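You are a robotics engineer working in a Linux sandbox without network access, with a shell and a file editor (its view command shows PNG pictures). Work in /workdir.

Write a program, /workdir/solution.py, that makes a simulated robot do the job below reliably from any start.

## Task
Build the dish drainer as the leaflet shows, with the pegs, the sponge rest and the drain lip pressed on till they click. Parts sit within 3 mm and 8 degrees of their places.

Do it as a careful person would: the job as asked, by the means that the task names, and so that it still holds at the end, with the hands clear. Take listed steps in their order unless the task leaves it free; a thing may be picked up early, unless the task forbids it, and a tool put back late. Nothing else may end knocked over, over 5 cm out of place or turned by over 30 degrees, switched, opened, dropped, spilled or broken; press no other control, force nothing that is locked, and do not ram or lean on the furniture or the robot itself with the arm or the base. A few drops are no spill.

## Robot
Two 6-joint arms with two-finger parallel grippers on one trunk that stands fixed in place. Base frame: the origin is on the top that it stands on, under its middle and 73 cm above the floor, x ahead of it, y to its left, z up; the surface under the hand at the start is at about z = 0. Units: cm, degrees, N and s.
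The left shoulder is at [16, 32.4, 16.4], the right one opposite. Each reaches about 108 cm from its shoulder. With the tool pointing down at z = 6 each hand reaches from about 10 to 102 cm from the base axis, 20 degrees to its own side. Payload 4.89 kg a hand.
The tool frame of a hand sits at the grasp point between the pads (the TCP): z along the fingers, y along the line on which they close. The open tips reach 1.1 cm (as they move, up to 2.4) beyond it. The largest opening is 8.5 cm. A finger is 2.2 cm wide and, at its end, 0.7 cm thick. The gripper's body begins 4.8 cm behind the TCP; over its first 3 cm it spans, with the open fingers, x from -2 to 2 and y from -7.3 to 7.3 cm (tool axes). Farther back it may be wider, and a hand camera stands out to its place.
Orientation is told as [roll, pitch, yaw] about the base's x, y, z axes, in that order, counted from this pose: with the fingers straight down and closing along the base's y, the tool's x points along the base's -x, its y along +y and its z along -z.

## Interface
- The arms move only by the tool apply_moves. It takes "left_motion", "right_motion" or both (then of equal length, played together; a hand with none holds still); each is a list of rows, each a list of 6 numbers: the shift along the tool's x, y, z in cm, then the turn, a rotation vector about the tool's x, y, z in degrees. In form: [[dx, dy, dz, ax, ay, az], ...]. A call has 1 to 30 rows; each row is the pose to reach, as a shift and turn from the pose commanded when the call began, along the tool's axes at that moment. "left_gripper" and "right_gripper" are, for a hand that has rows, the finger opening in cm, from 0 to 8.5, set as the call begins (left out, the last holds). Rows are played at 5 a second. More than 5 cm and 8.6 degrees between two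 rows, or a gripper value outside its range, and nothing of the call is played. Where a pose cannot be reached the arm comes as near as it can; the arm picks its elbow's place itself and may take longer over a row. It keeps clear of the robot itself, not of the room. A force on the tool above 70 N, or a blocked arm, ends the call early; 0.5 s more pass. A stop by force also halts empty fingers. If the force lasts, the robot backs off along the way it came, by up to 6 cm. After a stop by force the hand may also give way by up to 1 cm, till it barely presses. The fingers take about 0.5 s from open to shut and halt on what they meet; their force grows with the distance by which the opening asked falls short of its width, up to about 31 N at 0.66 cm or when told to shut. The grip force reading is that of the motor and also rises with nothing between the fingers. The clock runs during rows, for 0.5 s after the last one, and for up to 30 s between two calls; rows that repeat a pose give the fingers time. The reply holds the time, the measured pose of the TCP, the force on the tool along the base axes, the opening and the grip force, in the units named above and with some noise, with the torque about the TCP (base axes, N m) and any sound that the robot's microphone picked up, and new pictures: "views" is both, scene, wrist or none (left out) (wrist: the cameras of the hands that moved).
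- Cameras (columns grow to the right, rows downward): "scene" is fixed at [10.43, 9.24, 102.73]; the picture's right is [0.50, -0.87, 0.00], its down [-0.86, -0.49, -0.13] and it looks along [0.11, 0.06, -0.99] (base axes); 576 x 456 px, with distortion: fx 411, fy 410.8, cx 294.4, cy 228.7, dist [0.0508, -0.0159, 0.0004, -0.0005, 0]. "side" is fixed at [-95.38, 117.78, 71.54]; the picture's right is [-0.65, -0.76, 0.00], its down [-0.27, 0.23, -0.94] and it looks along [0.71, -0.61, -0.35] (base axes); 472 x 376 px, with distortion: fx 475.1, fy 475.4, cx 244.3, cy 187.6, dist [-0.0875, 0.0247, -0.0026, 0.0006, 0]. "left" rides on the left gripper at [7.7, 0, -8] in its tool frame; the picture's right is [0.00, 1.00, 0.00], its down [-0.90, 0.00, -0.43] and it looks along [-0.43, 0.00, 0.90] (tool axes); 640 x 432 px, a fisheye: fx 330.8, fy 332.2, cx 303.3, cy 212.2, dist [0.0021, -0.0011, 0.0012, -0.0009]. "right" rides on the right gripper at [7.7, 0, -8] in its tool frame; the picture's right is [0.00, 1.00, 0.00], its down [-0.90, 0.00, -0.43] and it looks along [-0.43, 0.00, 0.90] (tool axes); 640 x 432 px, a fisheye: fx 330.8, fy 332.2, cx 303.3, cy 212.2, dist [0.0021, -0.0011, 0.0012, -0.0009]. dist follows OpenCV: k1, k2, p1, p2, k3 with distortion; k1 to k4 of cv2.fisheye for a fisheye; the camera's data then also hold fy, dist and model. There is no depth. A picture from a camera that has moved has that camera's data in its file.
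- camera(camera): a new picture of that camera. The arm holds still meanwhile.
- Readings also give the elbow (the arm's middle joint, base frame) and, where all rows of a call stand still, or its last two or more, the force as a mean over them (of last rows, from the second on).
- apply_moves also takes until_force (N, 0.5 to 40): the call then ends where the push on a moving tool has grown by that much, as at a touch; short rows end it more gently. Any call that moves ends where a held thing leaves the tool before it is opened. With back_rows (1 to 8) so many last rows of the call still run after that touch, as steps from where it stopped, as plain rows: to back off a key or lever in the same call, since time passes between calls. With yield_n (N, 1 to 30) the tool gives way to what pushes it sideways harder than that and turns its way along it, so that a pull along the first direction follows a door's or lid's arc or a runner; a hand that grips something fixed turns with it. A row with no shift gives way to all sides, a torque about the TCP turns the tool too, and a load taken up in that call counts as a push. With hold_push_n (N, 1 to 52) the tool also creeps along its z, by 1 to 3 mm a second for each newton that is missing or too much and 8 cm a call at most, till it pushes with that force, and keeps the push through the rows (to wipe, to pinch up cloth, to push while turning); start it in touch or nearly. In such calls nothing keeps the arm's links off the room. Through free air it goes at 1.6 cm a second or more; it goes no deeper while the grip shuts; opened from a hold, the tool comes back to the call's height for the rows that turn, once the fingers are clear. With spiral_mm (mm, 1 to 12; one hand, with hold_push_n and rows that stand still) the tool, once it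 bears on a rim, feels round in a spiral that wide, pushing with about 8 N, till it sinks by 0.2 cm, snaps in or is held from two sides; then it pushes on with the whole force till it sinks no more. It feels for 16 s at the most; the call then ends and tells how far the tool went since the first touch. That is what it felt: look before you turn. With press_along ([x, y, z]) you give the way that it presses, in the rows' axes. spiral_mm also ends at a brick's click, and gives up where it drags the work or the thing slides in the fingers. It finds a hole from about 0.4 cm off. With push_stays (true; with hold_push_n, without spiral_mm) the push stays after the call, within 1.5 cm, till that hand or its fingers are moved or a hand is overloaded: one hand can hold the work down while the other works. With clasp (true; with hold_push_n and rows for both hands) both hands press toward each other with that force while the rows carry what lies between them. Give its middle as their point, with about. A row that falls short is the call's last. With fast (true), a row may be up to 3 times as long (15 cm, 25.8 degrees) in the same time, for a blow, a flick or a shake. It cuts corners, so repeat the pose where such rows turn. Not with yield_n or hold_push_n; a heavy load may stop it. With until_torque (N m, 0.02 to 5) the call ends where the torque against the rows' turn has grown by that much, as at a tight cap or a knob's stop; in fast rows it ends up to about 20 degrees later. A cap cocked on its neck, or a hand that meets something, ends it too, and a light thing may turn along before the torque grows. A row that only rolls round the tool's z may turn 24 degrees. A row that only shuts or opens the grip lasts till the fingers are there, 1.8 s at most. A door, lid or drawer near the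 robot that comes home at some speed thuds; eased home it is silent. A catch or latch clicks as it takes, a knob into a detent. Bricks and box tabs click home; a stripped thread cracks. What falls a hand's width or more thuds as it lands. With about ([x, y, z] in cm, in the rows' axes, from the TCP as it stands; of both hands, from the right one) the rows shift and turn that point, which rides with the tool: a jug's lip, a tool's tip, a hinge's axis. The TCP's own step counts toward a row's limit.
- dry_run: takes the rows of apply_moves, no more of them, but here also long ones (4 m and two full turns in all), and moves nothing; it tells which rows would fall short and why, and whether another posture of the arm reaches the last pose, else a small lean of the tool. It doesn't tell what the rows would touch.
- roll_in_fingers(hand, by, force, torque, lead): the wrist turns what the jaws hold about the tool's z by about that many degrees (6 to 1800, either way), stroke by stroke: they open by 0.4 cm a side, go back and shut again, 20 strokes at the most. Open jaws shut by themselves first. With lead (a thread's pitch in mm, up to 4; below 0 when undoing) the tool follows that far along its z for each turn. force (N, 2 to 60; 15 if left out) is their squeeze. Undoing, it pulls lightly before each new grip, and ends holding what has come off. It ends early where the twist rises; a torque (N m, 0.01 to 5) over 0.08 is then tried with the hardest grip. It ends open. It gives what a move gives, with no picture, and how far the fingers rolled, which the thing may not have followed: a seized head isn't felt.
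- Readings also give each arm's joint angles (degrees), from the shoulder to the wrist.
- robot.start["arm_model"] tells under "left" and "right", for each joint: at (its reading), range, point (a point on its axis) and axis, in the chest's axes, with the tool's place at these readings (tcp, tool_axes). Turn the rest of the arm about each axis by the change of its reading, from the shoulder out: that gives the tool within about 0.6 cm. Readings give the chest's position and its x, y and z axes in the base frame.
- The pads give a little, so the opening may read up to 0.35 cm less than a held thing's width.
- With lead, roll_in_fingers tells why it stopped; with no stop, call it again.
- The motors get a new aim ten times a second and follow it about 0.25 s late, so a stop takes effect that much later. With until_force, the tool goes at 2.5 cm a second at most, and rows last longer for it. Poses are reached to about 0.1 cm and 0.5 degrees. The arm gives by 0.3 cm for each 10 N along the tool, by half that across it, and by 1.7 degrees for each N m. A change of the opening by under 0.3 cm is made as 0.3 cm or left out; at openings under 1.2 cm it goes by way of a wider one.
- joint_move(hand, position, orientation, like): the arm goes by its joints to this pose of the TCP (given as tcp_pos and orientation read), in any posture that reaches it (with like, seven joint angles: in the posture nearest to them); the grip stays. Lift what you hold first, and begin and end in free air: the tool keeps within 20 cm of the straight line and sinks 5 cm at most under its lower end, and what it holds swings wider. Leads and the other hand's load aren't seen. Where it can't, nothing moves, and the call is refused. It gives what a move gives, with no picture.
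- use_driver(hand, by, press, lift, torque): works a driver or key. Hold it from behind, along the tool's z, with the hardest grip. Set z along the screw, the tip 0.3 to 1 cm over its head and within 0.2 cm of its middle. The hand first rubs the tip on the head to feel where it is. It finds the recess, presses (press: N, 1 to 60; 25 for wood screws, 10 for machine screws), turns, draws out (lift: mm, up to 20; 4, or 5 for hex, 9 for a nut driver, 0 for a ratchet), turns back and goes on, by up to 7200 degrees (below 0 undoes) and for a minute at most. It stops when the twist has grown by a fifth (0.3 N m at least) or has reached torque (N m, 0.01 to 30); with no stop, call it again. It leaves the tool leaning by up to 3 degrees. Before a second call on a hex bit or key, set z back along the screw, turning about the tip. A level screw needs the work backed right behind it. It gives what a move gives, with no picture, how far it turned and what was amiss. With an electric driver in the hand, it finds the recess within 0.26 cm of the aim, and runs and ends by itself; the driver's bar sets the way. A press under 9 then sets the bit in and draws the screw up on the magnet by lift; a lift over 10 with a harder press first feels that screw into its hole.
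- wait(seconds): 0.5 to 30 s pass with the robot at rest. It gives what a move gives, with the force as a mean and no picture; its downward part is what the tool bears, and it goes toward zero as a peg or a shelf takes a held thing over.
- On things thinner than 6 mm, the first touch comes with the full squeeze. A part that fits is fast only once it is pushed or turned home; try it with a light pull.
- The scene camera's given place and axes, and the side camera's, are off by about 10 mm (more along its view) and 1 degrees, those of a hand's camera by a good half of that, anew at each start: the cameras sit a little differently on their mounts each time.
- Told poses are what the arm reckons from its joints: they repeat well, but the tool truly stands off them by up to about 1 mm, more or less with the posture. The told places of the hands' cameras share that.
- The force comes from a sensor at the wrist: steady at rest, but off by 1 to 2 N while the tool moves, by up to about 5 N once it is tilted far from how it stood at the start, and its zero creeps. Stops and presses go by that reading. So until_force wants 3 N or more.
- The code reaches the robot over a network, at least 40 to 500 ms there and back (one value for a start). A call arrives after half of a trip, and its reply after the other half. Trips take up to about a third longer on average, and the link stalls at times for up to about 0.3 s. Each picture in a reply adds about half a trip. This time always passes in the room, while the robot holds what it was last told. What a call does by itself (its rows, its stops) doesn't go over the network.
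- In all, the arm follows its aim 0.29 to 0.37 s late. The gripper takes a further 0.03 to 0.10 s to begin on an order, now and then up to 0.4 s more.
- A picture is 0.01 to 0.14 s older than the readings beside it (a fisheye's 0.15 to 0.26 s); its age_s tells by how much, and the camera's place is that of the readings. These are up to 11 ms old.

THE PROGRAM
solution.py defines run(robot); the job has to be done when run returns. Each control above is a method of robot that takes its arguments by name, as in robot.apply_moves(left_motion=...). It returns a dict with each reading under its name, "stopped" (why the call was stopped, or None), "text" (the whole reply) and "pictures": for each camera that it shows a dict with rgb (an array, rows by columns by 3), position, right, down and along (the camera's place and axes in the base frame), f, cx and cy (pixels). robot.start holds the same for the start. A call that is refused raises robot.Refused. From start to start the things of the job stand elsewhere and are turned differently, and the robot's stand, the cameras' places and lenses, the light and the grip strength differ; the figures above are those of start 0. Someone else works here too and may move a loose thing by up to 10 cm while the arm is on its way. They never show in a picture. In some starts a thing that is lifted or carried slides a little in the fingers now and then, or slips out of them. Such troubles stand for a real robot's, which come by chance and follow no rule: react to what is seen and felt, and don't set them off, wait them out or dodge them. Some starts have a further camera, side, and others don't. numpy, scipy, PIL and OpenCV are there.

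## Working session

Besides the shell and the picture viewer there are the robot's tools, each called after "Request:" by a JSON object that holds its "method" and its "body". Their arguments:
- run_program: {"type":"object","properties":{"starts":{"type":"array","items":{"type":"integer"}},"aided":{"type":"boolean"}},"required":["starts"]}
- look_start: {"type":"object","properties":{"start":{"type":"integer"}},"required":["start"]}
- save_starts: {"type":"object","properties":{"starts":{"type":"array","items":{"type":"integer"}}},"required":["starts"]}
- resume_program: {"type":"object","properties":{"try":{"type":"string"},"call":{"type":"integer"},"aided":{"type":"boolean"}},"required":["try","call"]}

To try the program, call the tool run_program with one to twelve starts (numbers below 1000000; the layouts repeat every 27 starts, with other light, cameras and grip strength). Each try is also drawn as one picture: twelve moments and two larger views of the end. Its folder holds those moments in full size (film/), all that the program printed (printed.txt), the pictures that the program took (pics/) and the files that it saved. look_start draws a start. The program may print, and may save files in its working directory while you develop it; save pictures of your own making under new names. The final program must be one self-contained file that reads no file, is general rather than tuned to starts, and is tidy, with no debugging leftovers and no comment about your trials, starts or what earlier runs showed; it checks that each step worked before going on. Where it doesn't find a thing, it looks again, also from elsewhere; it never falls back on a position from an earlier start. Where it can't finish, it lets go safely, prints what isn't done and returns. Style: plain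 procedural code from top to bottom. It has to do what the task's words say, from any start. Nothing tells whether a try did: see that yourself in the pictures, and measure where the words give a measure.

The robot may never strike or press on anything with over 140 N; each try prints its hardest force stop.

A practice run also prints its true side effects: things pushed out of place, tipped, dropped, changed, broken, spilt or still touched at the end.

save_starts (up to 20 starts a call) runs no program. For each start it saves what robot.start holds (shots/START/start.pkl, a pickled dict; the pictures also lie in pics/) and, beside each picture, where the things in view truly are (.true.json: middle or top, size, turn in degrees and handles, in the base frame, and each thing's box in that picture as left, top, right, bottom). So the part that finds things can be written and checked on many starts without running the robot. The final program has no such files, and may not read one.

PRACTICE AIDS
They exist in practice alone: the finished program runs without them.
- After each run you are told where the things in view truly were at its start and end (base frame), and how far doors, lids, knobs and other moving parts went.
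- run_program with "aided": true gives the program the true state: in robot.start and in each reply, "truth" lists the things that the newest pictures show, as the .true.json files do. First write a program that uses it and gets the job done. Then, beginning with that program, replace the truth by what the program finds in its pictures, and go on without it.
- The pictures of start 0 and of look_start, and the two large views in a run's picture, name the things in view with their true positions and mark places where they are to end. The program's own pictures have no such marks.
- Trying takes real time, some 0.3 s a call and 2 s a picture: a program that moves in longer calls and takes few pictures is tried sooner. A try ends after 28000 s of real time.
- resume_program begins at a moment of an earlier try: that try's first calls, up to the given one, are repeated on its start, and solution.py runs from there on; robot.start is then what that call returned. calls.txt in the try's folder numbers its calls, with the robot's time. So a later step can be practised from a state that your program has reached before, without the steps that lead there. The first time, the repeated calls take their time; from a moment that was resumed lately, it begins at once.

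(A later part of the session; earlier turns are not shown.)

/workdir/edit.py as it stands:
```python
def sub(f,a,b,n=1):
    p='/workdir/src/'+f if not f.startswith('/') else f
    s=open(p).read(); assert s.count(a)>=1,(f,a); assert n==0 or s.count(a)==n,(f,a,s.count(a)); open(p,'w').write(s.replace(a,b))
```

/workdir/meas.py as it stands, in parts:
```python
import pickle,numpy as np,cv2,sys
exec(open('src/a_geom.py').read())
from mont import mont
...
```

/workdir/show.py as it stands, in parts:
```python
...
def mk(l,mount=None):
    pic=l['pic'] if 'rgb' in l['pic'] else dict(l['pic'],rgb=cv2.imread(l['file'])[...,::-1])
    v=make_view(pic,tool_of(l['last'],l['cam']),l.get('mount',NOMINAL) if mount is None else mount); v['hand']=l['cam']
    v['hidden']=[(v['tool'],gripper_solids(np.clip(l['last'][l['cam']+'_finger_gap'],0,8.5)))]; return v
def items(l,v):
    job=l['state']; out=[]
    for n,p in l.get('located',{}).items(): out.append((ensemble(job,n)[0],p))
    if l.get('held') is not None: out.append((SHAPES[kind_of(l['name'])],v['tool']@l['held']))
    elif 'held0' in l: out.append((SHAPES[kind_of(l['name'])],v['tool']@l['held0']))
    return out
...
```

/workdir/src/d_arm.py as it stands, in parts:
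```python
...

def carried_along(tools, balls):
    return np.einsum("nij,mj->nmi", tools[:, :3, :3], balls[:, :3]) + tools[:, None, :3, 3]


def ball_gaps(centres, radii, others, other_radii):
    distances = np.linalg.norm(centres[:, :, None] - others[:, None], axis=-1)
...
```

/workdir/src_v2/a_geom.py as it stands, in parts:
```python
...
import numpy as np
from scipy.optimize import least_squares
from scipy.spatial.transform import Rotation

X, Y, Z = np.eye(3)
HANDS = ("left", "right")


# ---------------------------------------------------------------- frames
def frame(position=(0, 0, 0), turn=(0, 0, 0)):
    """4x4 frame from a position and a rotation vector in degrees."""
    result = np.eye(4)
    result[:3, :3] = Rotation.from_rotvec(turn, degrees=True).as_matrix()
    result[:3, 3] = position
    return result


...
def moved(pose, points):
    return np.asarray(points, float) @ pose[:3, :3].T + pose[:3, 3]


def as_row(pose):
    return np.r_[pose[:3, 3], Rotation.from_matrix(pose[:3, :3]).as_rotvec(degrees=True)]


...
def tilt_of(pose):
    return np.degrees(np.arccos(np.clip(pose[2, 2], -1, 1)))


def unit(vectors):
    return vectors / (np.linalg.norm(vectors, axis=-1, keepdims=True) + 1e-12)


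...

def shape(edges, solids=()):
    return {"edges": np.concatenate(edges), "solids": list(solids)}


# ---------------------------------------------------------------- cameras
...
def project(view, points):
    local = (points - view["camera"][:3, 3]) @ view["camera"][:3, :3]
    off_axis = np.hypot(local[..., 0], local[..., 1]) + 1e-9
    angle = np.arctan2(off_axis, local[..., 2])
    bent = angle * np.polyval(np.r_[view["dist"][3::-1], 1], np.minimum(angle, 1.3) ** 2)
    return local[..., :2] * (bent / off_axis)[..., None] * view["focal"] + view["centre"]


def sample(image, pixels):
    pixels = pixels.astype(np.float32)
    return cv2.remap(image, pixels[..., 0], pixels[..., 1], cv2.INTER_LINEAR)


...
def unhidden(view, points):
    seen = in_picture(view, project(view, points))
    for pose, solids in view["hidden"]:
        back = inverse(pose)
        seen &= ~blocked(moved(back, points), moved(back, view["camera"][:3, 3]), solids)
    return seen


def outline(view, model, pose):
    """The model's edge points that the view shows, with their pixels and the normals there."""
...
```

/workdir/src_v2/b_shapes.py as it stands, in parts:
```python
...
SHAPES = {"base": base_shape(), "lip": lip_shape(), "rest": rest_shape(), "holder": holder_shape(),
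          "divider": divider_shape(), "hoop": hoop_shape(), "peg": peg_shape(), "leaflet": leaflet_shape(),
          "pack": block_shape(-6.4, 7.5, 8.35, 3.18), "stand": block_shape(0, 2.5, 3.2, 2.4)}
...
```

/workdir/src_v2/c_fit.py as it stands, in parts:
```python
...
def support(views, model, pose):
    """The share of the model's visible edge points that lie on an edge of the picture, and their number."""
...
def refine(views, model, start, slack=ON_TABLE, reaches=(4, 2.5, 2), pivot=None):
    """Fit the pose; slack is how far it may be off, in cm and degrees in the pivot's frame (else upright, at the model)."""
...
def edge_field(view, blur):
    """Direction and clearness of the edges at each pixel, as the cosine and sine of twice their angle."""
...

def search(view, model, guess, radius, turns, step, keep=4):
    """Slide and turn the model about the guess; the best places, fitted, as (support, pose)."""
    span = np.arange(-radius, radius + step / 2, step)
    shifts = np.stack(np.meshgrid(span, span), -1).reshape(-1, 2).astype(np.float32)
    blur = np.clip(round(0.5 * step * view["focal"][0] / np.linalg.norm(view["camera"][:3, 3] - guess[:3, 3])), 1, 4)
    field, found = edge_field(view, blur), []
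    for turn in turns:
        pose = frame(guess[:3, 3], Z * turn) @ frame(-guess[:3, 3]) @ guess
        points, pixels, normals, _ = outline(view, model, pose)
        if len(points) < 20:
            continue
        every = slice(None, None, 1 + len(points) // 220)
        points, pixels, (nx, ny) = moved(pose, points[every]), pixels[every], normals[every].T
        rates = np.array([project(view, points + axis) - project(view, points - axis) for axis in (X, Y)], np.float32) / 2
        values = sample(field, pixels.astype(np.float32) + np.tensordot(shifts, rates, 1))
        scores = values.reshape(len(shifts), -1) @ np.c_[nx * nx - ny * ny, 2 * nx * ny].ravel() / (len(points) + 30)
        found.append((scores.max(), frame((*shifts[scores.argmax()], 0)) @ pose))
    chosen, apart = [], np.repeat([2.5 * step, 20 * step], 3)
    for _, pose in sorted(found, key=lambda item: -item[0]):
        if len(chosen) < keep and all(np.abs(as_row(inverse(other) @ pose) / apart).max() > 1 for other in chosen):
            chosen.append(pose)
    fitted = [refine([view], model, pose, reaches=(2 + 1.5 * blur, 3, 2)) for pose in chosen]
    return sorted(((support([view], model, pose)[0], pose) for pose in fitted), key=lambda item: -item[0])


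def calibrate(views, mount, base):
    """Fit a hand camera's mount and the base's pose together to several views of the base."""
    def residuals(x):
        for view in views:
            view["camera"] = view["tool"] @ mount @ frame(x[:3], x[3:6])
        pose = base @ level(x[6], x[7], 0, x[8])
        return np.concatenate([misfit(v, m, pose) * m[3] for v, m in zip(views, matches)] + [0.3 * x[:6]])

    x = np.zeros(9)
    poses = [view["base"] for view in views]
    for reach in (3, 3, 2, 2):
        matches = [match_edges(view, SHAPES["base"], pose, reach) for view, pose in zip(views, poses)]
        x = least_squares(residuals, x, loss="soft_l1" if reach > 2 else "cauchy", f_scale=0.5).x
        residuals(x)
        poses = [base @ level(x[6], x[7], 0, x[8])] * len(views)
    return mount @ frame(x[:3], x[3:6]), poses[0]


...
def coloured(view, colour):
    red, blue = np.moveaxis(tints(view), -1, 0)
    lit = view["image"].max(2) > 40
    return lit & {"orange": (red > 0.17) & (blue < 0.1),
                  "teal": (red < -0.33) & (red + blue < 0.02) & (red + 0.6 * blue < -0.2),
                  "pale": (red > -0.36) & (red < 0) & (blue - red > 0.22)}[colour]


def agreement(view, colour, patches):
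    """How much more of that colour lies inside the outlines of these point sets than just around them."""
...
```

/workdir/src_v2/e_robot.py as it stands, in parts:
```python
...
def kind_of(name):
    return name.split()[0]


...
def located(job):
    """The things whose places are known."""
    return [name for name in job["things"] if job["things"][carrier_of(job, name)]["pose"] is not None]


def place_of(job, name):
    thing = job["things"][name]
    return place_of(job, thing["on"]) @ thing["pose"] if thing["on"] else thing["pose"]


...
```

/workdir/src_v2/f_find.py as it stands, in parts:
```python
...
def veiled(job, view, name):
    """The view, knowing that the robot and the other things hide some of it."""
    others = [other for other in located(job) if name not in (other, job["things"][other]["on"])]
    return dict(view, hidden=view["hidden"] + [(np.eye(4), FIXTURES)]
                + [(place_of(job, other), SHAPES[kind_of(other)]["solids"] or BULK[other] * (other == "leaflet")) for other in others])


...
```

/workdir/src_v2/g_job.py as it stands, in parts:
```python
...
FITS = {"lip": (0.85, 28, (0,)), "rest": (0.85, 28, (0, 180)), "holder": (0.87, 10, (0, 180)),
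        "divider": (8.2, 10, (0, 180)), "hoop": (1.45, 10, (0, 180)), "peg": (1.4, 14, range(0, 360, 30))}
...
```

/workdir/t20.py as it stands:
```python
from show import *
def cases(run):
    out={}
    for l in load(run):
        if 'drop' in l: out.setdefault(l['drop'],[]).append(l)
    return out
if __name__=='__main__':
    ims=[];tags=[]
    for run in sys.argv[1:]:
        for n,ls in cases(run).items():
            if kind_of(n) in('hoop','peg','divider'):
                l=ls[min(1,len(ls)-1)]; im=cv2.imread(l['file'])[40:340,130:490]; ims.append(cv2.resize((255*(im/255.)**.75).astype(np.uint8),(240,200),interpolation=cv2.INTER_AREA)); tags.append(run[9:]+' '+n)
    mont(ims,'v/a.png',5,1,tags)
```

View /workdir/v/a.png

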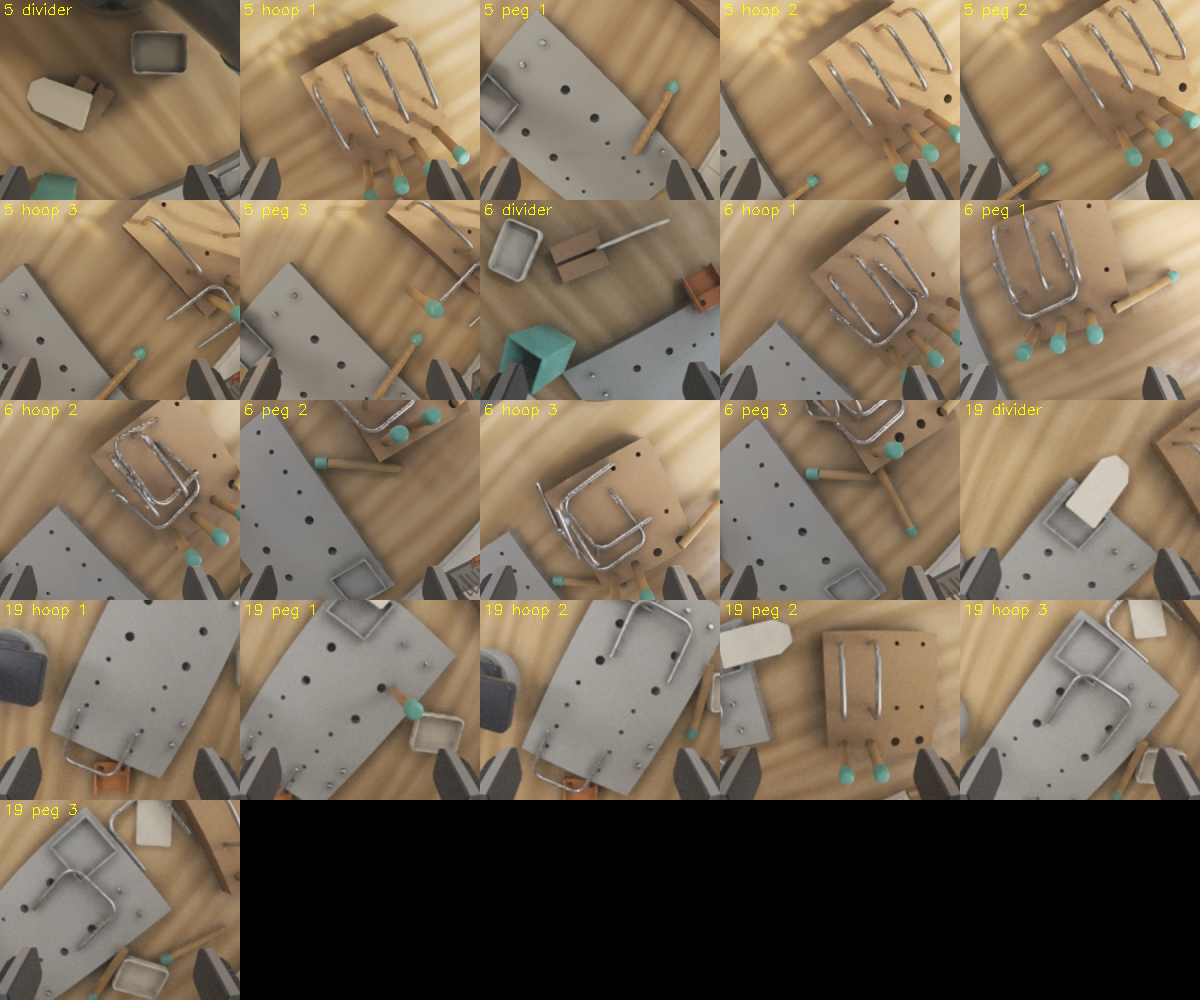

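```bash
cd /workdir && python - <<'E'
from edit import sub
sub('a_geom.py','''from scipy.optimize import least_squares
''','''from scipy.optimize import least_squares
from scipy.spatial import cKDTree
''')
sub('a_geom.py','''def as_row(pose):''','''def carried_along(poses, points):
    return points[:, :3] @ poses[:, :3, :3].transpose(0, 2, 1) + poses[:, None, :3, 3]


def as_row(pose):''')
sub('d_arm.py','''def carried_along(tools, balls):
    return np.einsum("nij,mj->nmi", tools[:, :3, :3], balls[:, :3]) + tools[:, None, :3, 3]


''','')
sub('a_geom.py','''HANDS = ("left", "right")
''','''HANDS = ("left", "right")
RANDOM = np.random.default_rng(0)
''')
sub('a_geom.py','''def shape(edges, solids=()):
    return {"edges": np.concatenate(edges), "solids": list(solids)}
''','''def shape(edges, solids=()):
    edges = np.concatenate(edges)
    return {"edges": edges, "solids": list(solids), "middle": (edges[:, :3].min(0) + edges[:, :3].max(0)) / 2}
''')
sub('c_fit.py','''def calibrate(views, mount, base):''','''def likeness(view, model, near, poses, fineness):
    """How well each of many poses, all close to the near one, lies along the picture's edges, to within so many cm."""
    points, _, _, index = outline(view, model, near)
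    if len(points) < 5:
        return np.zeros(len(poses))
    every = slice(None, None, 1 + len(points) // 70)
    pixels, ahead = (project(view, carried_along(poses, points[every] + step * model["edges"][index[every], 3:6])) for step in (0, 0.05))
    tx, ty = np.moveaxis(unit(ahead - pixels), -1, 0)
    values = sample(edge_field(view, blur_for(view, moved(near, model["middle"]), fineness)), pixels)
    return (values[..., 0] * (ty * ty - tx * tx) - values[..., 1] * 2 * tx * ty).sum(1) / (tx.shape[1] + 10)


def settle(views, model, pose, shift=0.4, turn=6):
    """Shake a pose by so many cm and degrees, then less and less, and keep what fits all views best."""
    for share in (1, 0.7, 0.5, 0.35, 0.2, 0.12):
        shakes = np.tile(np.eye(4), (800, 1, 1))
        shakes[1:, :3, :3] = Rotation.from_rotvec(RANDOM.normal(0, turn * share, (799, 3)), degrees=True).as_matrix()
        shakes[1:, :3, 3] = RANDOM.normal(0, shift * share, (799, 3))
        poses = pose @ frame(model["middle"]) @ shakes @ frame(-model["middle"])
        pose = poses[sum(likeness(view, model, pose, poses, 0.7 * shift * share) for view in views).argmax()]
    return refine(views, model, pose, (0.3, 0.3, 0.3, 3, 3, 3), (3, 2.5, 2), pose @ frame(model["middle"]))


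def calibrate(views, mount, base):''')
sub('c_fit.py','''def search(view, model''','''def blur_for(view, point, size):
    """About how many pixels something of this size covers there."""
    return np.clip(round(size * view["focal"][0] / np.linalg.norm(view["camera"][:3, 3] - point)), 1, 8)


def search(view, model''')
sub('c_fit.py','''    blur = np.clip(round(0.5 * step * view["focal"][0] / np.linalg.norm(view["camera"][:3, 3] - guess[:3, 3])), 1, 4)
''','''    blur = min(blur_for(view, guess[:3, 3], step / 2), 4)
''')
E
cat > src/f_fallen.py.new <<'E'


# ---------------------------------------------------------------- finding a part that has fallen

CELL = 0.5
COLOURS = {"peg": "teal", "holder": "teal", "lip": "orange", "rest": "pale", "divider": "pale", "hoop": "pale"}


def evidence(job, views, grid, colour):
    """For each point of the grid: how well a line through it follows the pictures' edges (a form on its direction), and its colour."""
    forms, tinted, seeing = 0, 0, 0
    for view in views:
        pixels, seen = project(view, grid), unhidden(view, grid)
        rates = np.stack([project(view, grid + 0.05 * axis) - pixels for axis in (X, Y, Z)], -1)
        rates /= np.linalg.norm(rates, axis=(-1, -2), keepdims=True)
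        cosine, sine = np.moveaxis(sample(edge_field(view, blur_for(view, grid.mean((0, 1)), 0.35)), pixels), -1, 0) * seen
        field = np.moveaxis([[-cosine, -sine], [-sine, cosine]], (0, 1), (-2, -1))
        forms = forms + 2 * rates.swapaxes(-1, -2) @ field @ rates
        tinted = tinted + seen * sample(cv2.blur(coloured(view, colour).astype(np.float32), (5, 5)), pixels)
        seeing = seeing + seen
    known = np.concatenate([moved(place_of(job, name), SHAPES[kind_of(name)]["edges"][:, :3]) for name in located(job)])
    new = cKDTree(known).query(grid, distance_upper_bound=0.6)[0] > 1
    return np.c_[forms.reshape(-1, 9) / len(views), (tinted.ravel() / np.maximum(seeing.ravel(), 2)) ** 3].T * new.ravel()


def attitudes(kind):
    """All the ways in which a part can lie, coarsely."""
    return [frame(turn=Z * yaw) @ frame(turn=Y * tip) @ frame(turn=Z * spin) for tip in range(0, 181, 15) for yaw in range(0, 360, 12)
            for spin in np.arange(0, 360 / len(FITS[kind][2]), 15 / (np.sin(np.radians(tip)) + 1e-3))]


def hunt(job, name, views, spot):
    """The best match for a part that lies anyhow near that spot, as (merit, pose)."""
    kind, views = kind_of(name), [veiled(job, view, name) for view in views]
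    model, patch = SHAPES[kind], patch_of(kind)
    side, pad, levels = 84, 13, 10
    z, y, x = np.mgrid[:levels + 2 * pad, :side, :side] * CELL
    grid = np.stack([x + spot[0] - side * CELL / 2, y + spot[1] - side * CELL / 2, z + 0.25], -1).reshape(-1, side, 3)
    cells, stride = evidence(job, views, grid, COLOURS[kind]).astype(np.float32), np.array([1, side, side * side])
    inner = (np.abs(grid - spot)[..., :2].max(-1) < (side / 2 - pad) * CELL).ravel()[:levels * side * side]
    edges = model["edges"][RANDOM.permutation(len(model["edges"]))[:36]]
    tints = patch.mean(0) + 0.5 * (patch[RANDOM.permutation(len(patch))[:6]] - patch.mean(0))
    found = []
    for attitude in attitudes(kind):
        pose = frame(-moved(attitude, model["middle"]) * (1, 1, 0) - Z * moved(attitude, model["edges"][:, :3])[:, 2].min()) @ attitude
        starts = (moved(pose, np.r_[edges[:, :3], tints]) / CELL).round().astype(int) @ stride + pad * (1 + side)
        scores = np.zeros(len(inner), np.float32)
        for start, tangent in zip(starts, (edges[:, 3:6] @ pose[:3, :3].T).astype(np.float32)):
            scores += np.outer(tangent, tangent).ravel() @ cells[:9, start:start + len(inner)]
        scores *= 0.3 + (kind != "hoop") * np.mean([cells[9, start:start + len(inner)] for start in starts[len(edges):]], 0)
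        scores = np.roll(scores, pad * (1 + side)) * inner
        found.append((scores.max(), frame(grid.reshape(-1, 3)[scores.argmax()]) @ pose))
    chosen = []
    for _, pose in sorted(found, key=lambda item: -item[0]):
        points = moved(pose, edges[:, :3])
        if len(chosen) < 10 and all(cKDTree(moved(other, model["edges"][:, :3])).query(points)[0].mean() > 0.8 for other in chosen):
            chosen.append(pose)
    fitted = [settle(views, model, pose) for pose in chosen]
    return [(support(views, model, pose)[0], np.mean([agreement(view, COLOURS[kind], [moved(pose, patch)]) for view in views]), pose) for pose in fitted]


def patch_of(kind):
    points = SHAPES[kind]["edges"][:, :3]
    return points[points[:, 2] > (10.1 if kind == "peg" else -1)]
E
cat > t21.py <<'E'
from t20 import *
exec(open('src/f_fallen.py.new').read())
def errs(kind,pose,T):
    m=moved(pose,dict(lip=(0,0,.8),rest=(0,0,1.4),holder=(0,0,4.3),divider=(0,0,5.1),hoop=(0,0,4.45),peg=(0,0,5.9))[kind])
    c=[t for t in T if t['name'].endswith(kind)]
    if not c: return 99,0
    t=min(c,key=lambda t:np.linalg.norm(t['centre']-m)); return np.linalg.norm(t['centre']-m), t['tilt']
if __name__=='__main__':
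  for run in sys.argv[1:]:
    known={}; out=[]
    for n,ls in cases(run).items():
        job=ls[0]['state']; job['things'].update(known); T=[t for l in ls for t in l['truth']]; t0=time.time()
        R=hunt(job,n,[mk(l) for l in ls],ls[0]['place'][:3,3])
        k=kind_of(n); best=max(R,key=lambda r:r[0]*(1 if k=='hoop' else r[1]))
        e=errs(k,best[2],T)
        if e[0]<1: known[n]={'on':None,'pose':best[2]}
        print(run[9:],n,'%.0fs'%(time.time()-t0),'best %.2f %.2f err %.2f tilt %.0f/%d |'%(best[0],best[1],e[0],tilt_of(best[2]),e[1]),' '.join('%.0f/%.0f%s'%(100*r[0],100*r[1],'*' if errs(k,r[2],T)[0]<.5 else '') for r in R),flush=True)
        out.append((n,best[2]))
    pickle.dump(out,open(f'v/{run}.pkl','wb'))
E
(python t21.py 021_start5 021_start20 > o1.txt 2>&1 &) ; timeout 570 python t21.py 021_start6 > o2.txt 2>&1; cat o1.txt o2.txt
```

```text
5 rest 22s best 0.91 0.91 err 1.08 tilt 175/0 | 91/91 63/88 68/89 75/88 73/88 90/91 52/88* 47/56 39/53 76/91*
5 holder 25s best 0.48 0.80 err 0.55 tilt 8/0 | 42/55 54/53 47/55 48/80 31/48 41/44 47/54 46/83 56/53 41/54
5 divider 23s best 0.78 0.96 err 0.04 tilt 111/112 | 78/96* 37/11 76/96* 42/8 33/14 37/48 51/7 44/55 35/5 38/11
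5 hoop 1 22s best 0.40 -0.20 err 14.49 tilt 110/0 | 21/-2 39/1 40/0 28/0 37/-10 40/-20 37/-2 36/5 34/-2 32/-15
5 peg 1 9s best 0.82 0.67 err 0.09 tilt 107/106 | 76/47* 75/47* 52/73 76/47* 50/69 34/23 31/69 44/0 38/46 82/67*
5 hoop 2 22s best 0.41 -0.25 err 14.65 tilt 102/0 | 39/41 40/40 37/43 39/-19 41/-25 39/-18 37/43 34/-17 26/27 36/-19
5 peg 2 9s best 0.86 0.81 err 0.08 tilt 0/0 | 83/78* 48/32 82/79* 46/29 86/81* 47/38 48/83 46/46 85/81* 83/81*
5 hoop 3 21s best 0.62 0.10 err 0.22 tilt 76/76 | 62/10* 62/10* 32/26 31/44 42/2 62/10* 38/26 34/26 62/10* 33/44
5 peg 3 9s best 0.83 0.86 err 0.13 tilt 1/0 | 76/64* 53/25 77/64* 54/79 74/63* 38/20 38/20 47/19 38/30 83/86*
20 holder 21s best 0.78 0.93 err 0.09 tilt 0/0 | 78/93* 78/93* 23/53 25/56 77/93* 38/70 31/70 28/57 33/69 31/46
6 lip 38s best 0.84 0.82 err 0.04 tilt 33/33 | 84/82* 40/72 53/71 30/68* 46/70 44/68* 49/84* 32/72* 44/72* 41/73*
6 rest 25s best 0.86 0.93 err 1.03 tilt 175/0 | 66/91* 68/93* 64/91* 83/92 69/92* 69/92* 86/93 58/90* 49/89* 69/92
6 holder 23s best 0.37 0.85 err 0.43 tilt 141/21 | 35/65 36/52 29/63 31/66 31/55 37/85* 35/77 33/70 21/38 26/78
6 divider 22s best 0.63 0.59 err 2.35 tilt 59/93 | 50/63 48/54 45/58 50/66 38/52 63/59 48/64 41/57 44/56 47/50
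6 hoop 1 22s best 0.67 0.09 err 0.12 tilt 90/90 | 66/9* 66/9* 66/8* 67/9* 66/9* 63/9* 67/9* 67/9* 48/3 62/6*
6 peg 1 9s best 0.79 0.54 err 0.15 tilt 111/111 | 79/54* 78/54* 50/61 57/55 77/54* 51/-2 21/0 53/-9* 31/0 51/0
6 hoop 2 21s best 0.67 0.16 err 0.15 tilt 89/90 | 60/16* 59/16* 67/16* 61/16* 62/17 38/8 58/17* 65/15* 46/2 56/17*
6 peg 2 9s best 0.66 0.76 err 0.12 tilt 87/89 | 62/74* 52/30 55/26 64/76* 66/76* 65/76* 51/35 30/-5 52/34 37/8
6 hoop 3 21s best 0.80 0.05 err 0.15 tilt 95/94 | 80/5* 80/6* 80/5* 44/-0 48/10 41/7 47/3 74/13* 38/7 49/21
6 peg 3 10s best 0.74 0.66 err 0.14 tilt 96/96 | 73/65* 72/67* 74/66* 45/64 38/25 46/59 41/32 34/17 36/57 58/53
```

```bash
cd /workdir; ls; wc -l src/*
```

```text
an.py
ba.py
ba2.py
cal8.pkl
cal8b.pkl
dev.py
drop_tail.py
dry.pkl
e1.py
e2.py
edit.py
exp_tail.py
explib.py
geo.py
lay.py
lg.py
meas.py
meas2.py
meas3.py
mk.py
mk.sh
mont.py
mount8.pkl
o1.txt
o2.txt
pics
runs
shots
show.py
solution.py
src
src_v1
src_v2
start0
t1.py
t10.py
t11.py
t12.py
t13.py
t14.py
t15.py
t16.py
t17.py
t18.py
t19.py
t2.py
t20.py
t21.py
t3.py
t4.py
t5.py
t6.py
t7.py
t8.py
t9.py
tab.py
tail.py
v
vis0.py
xlib.py
  193 src/a_geom.py
   96 src/b_shapes.py
  169 src/c_fit.py
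  148 src/d_arm.py
  239 src/e_robot.py
   64 src/f_fallen.py.new
  147 src/f_find.py
   96 src/g_job.py
  272 src/h_steps.py
 1424 total
```

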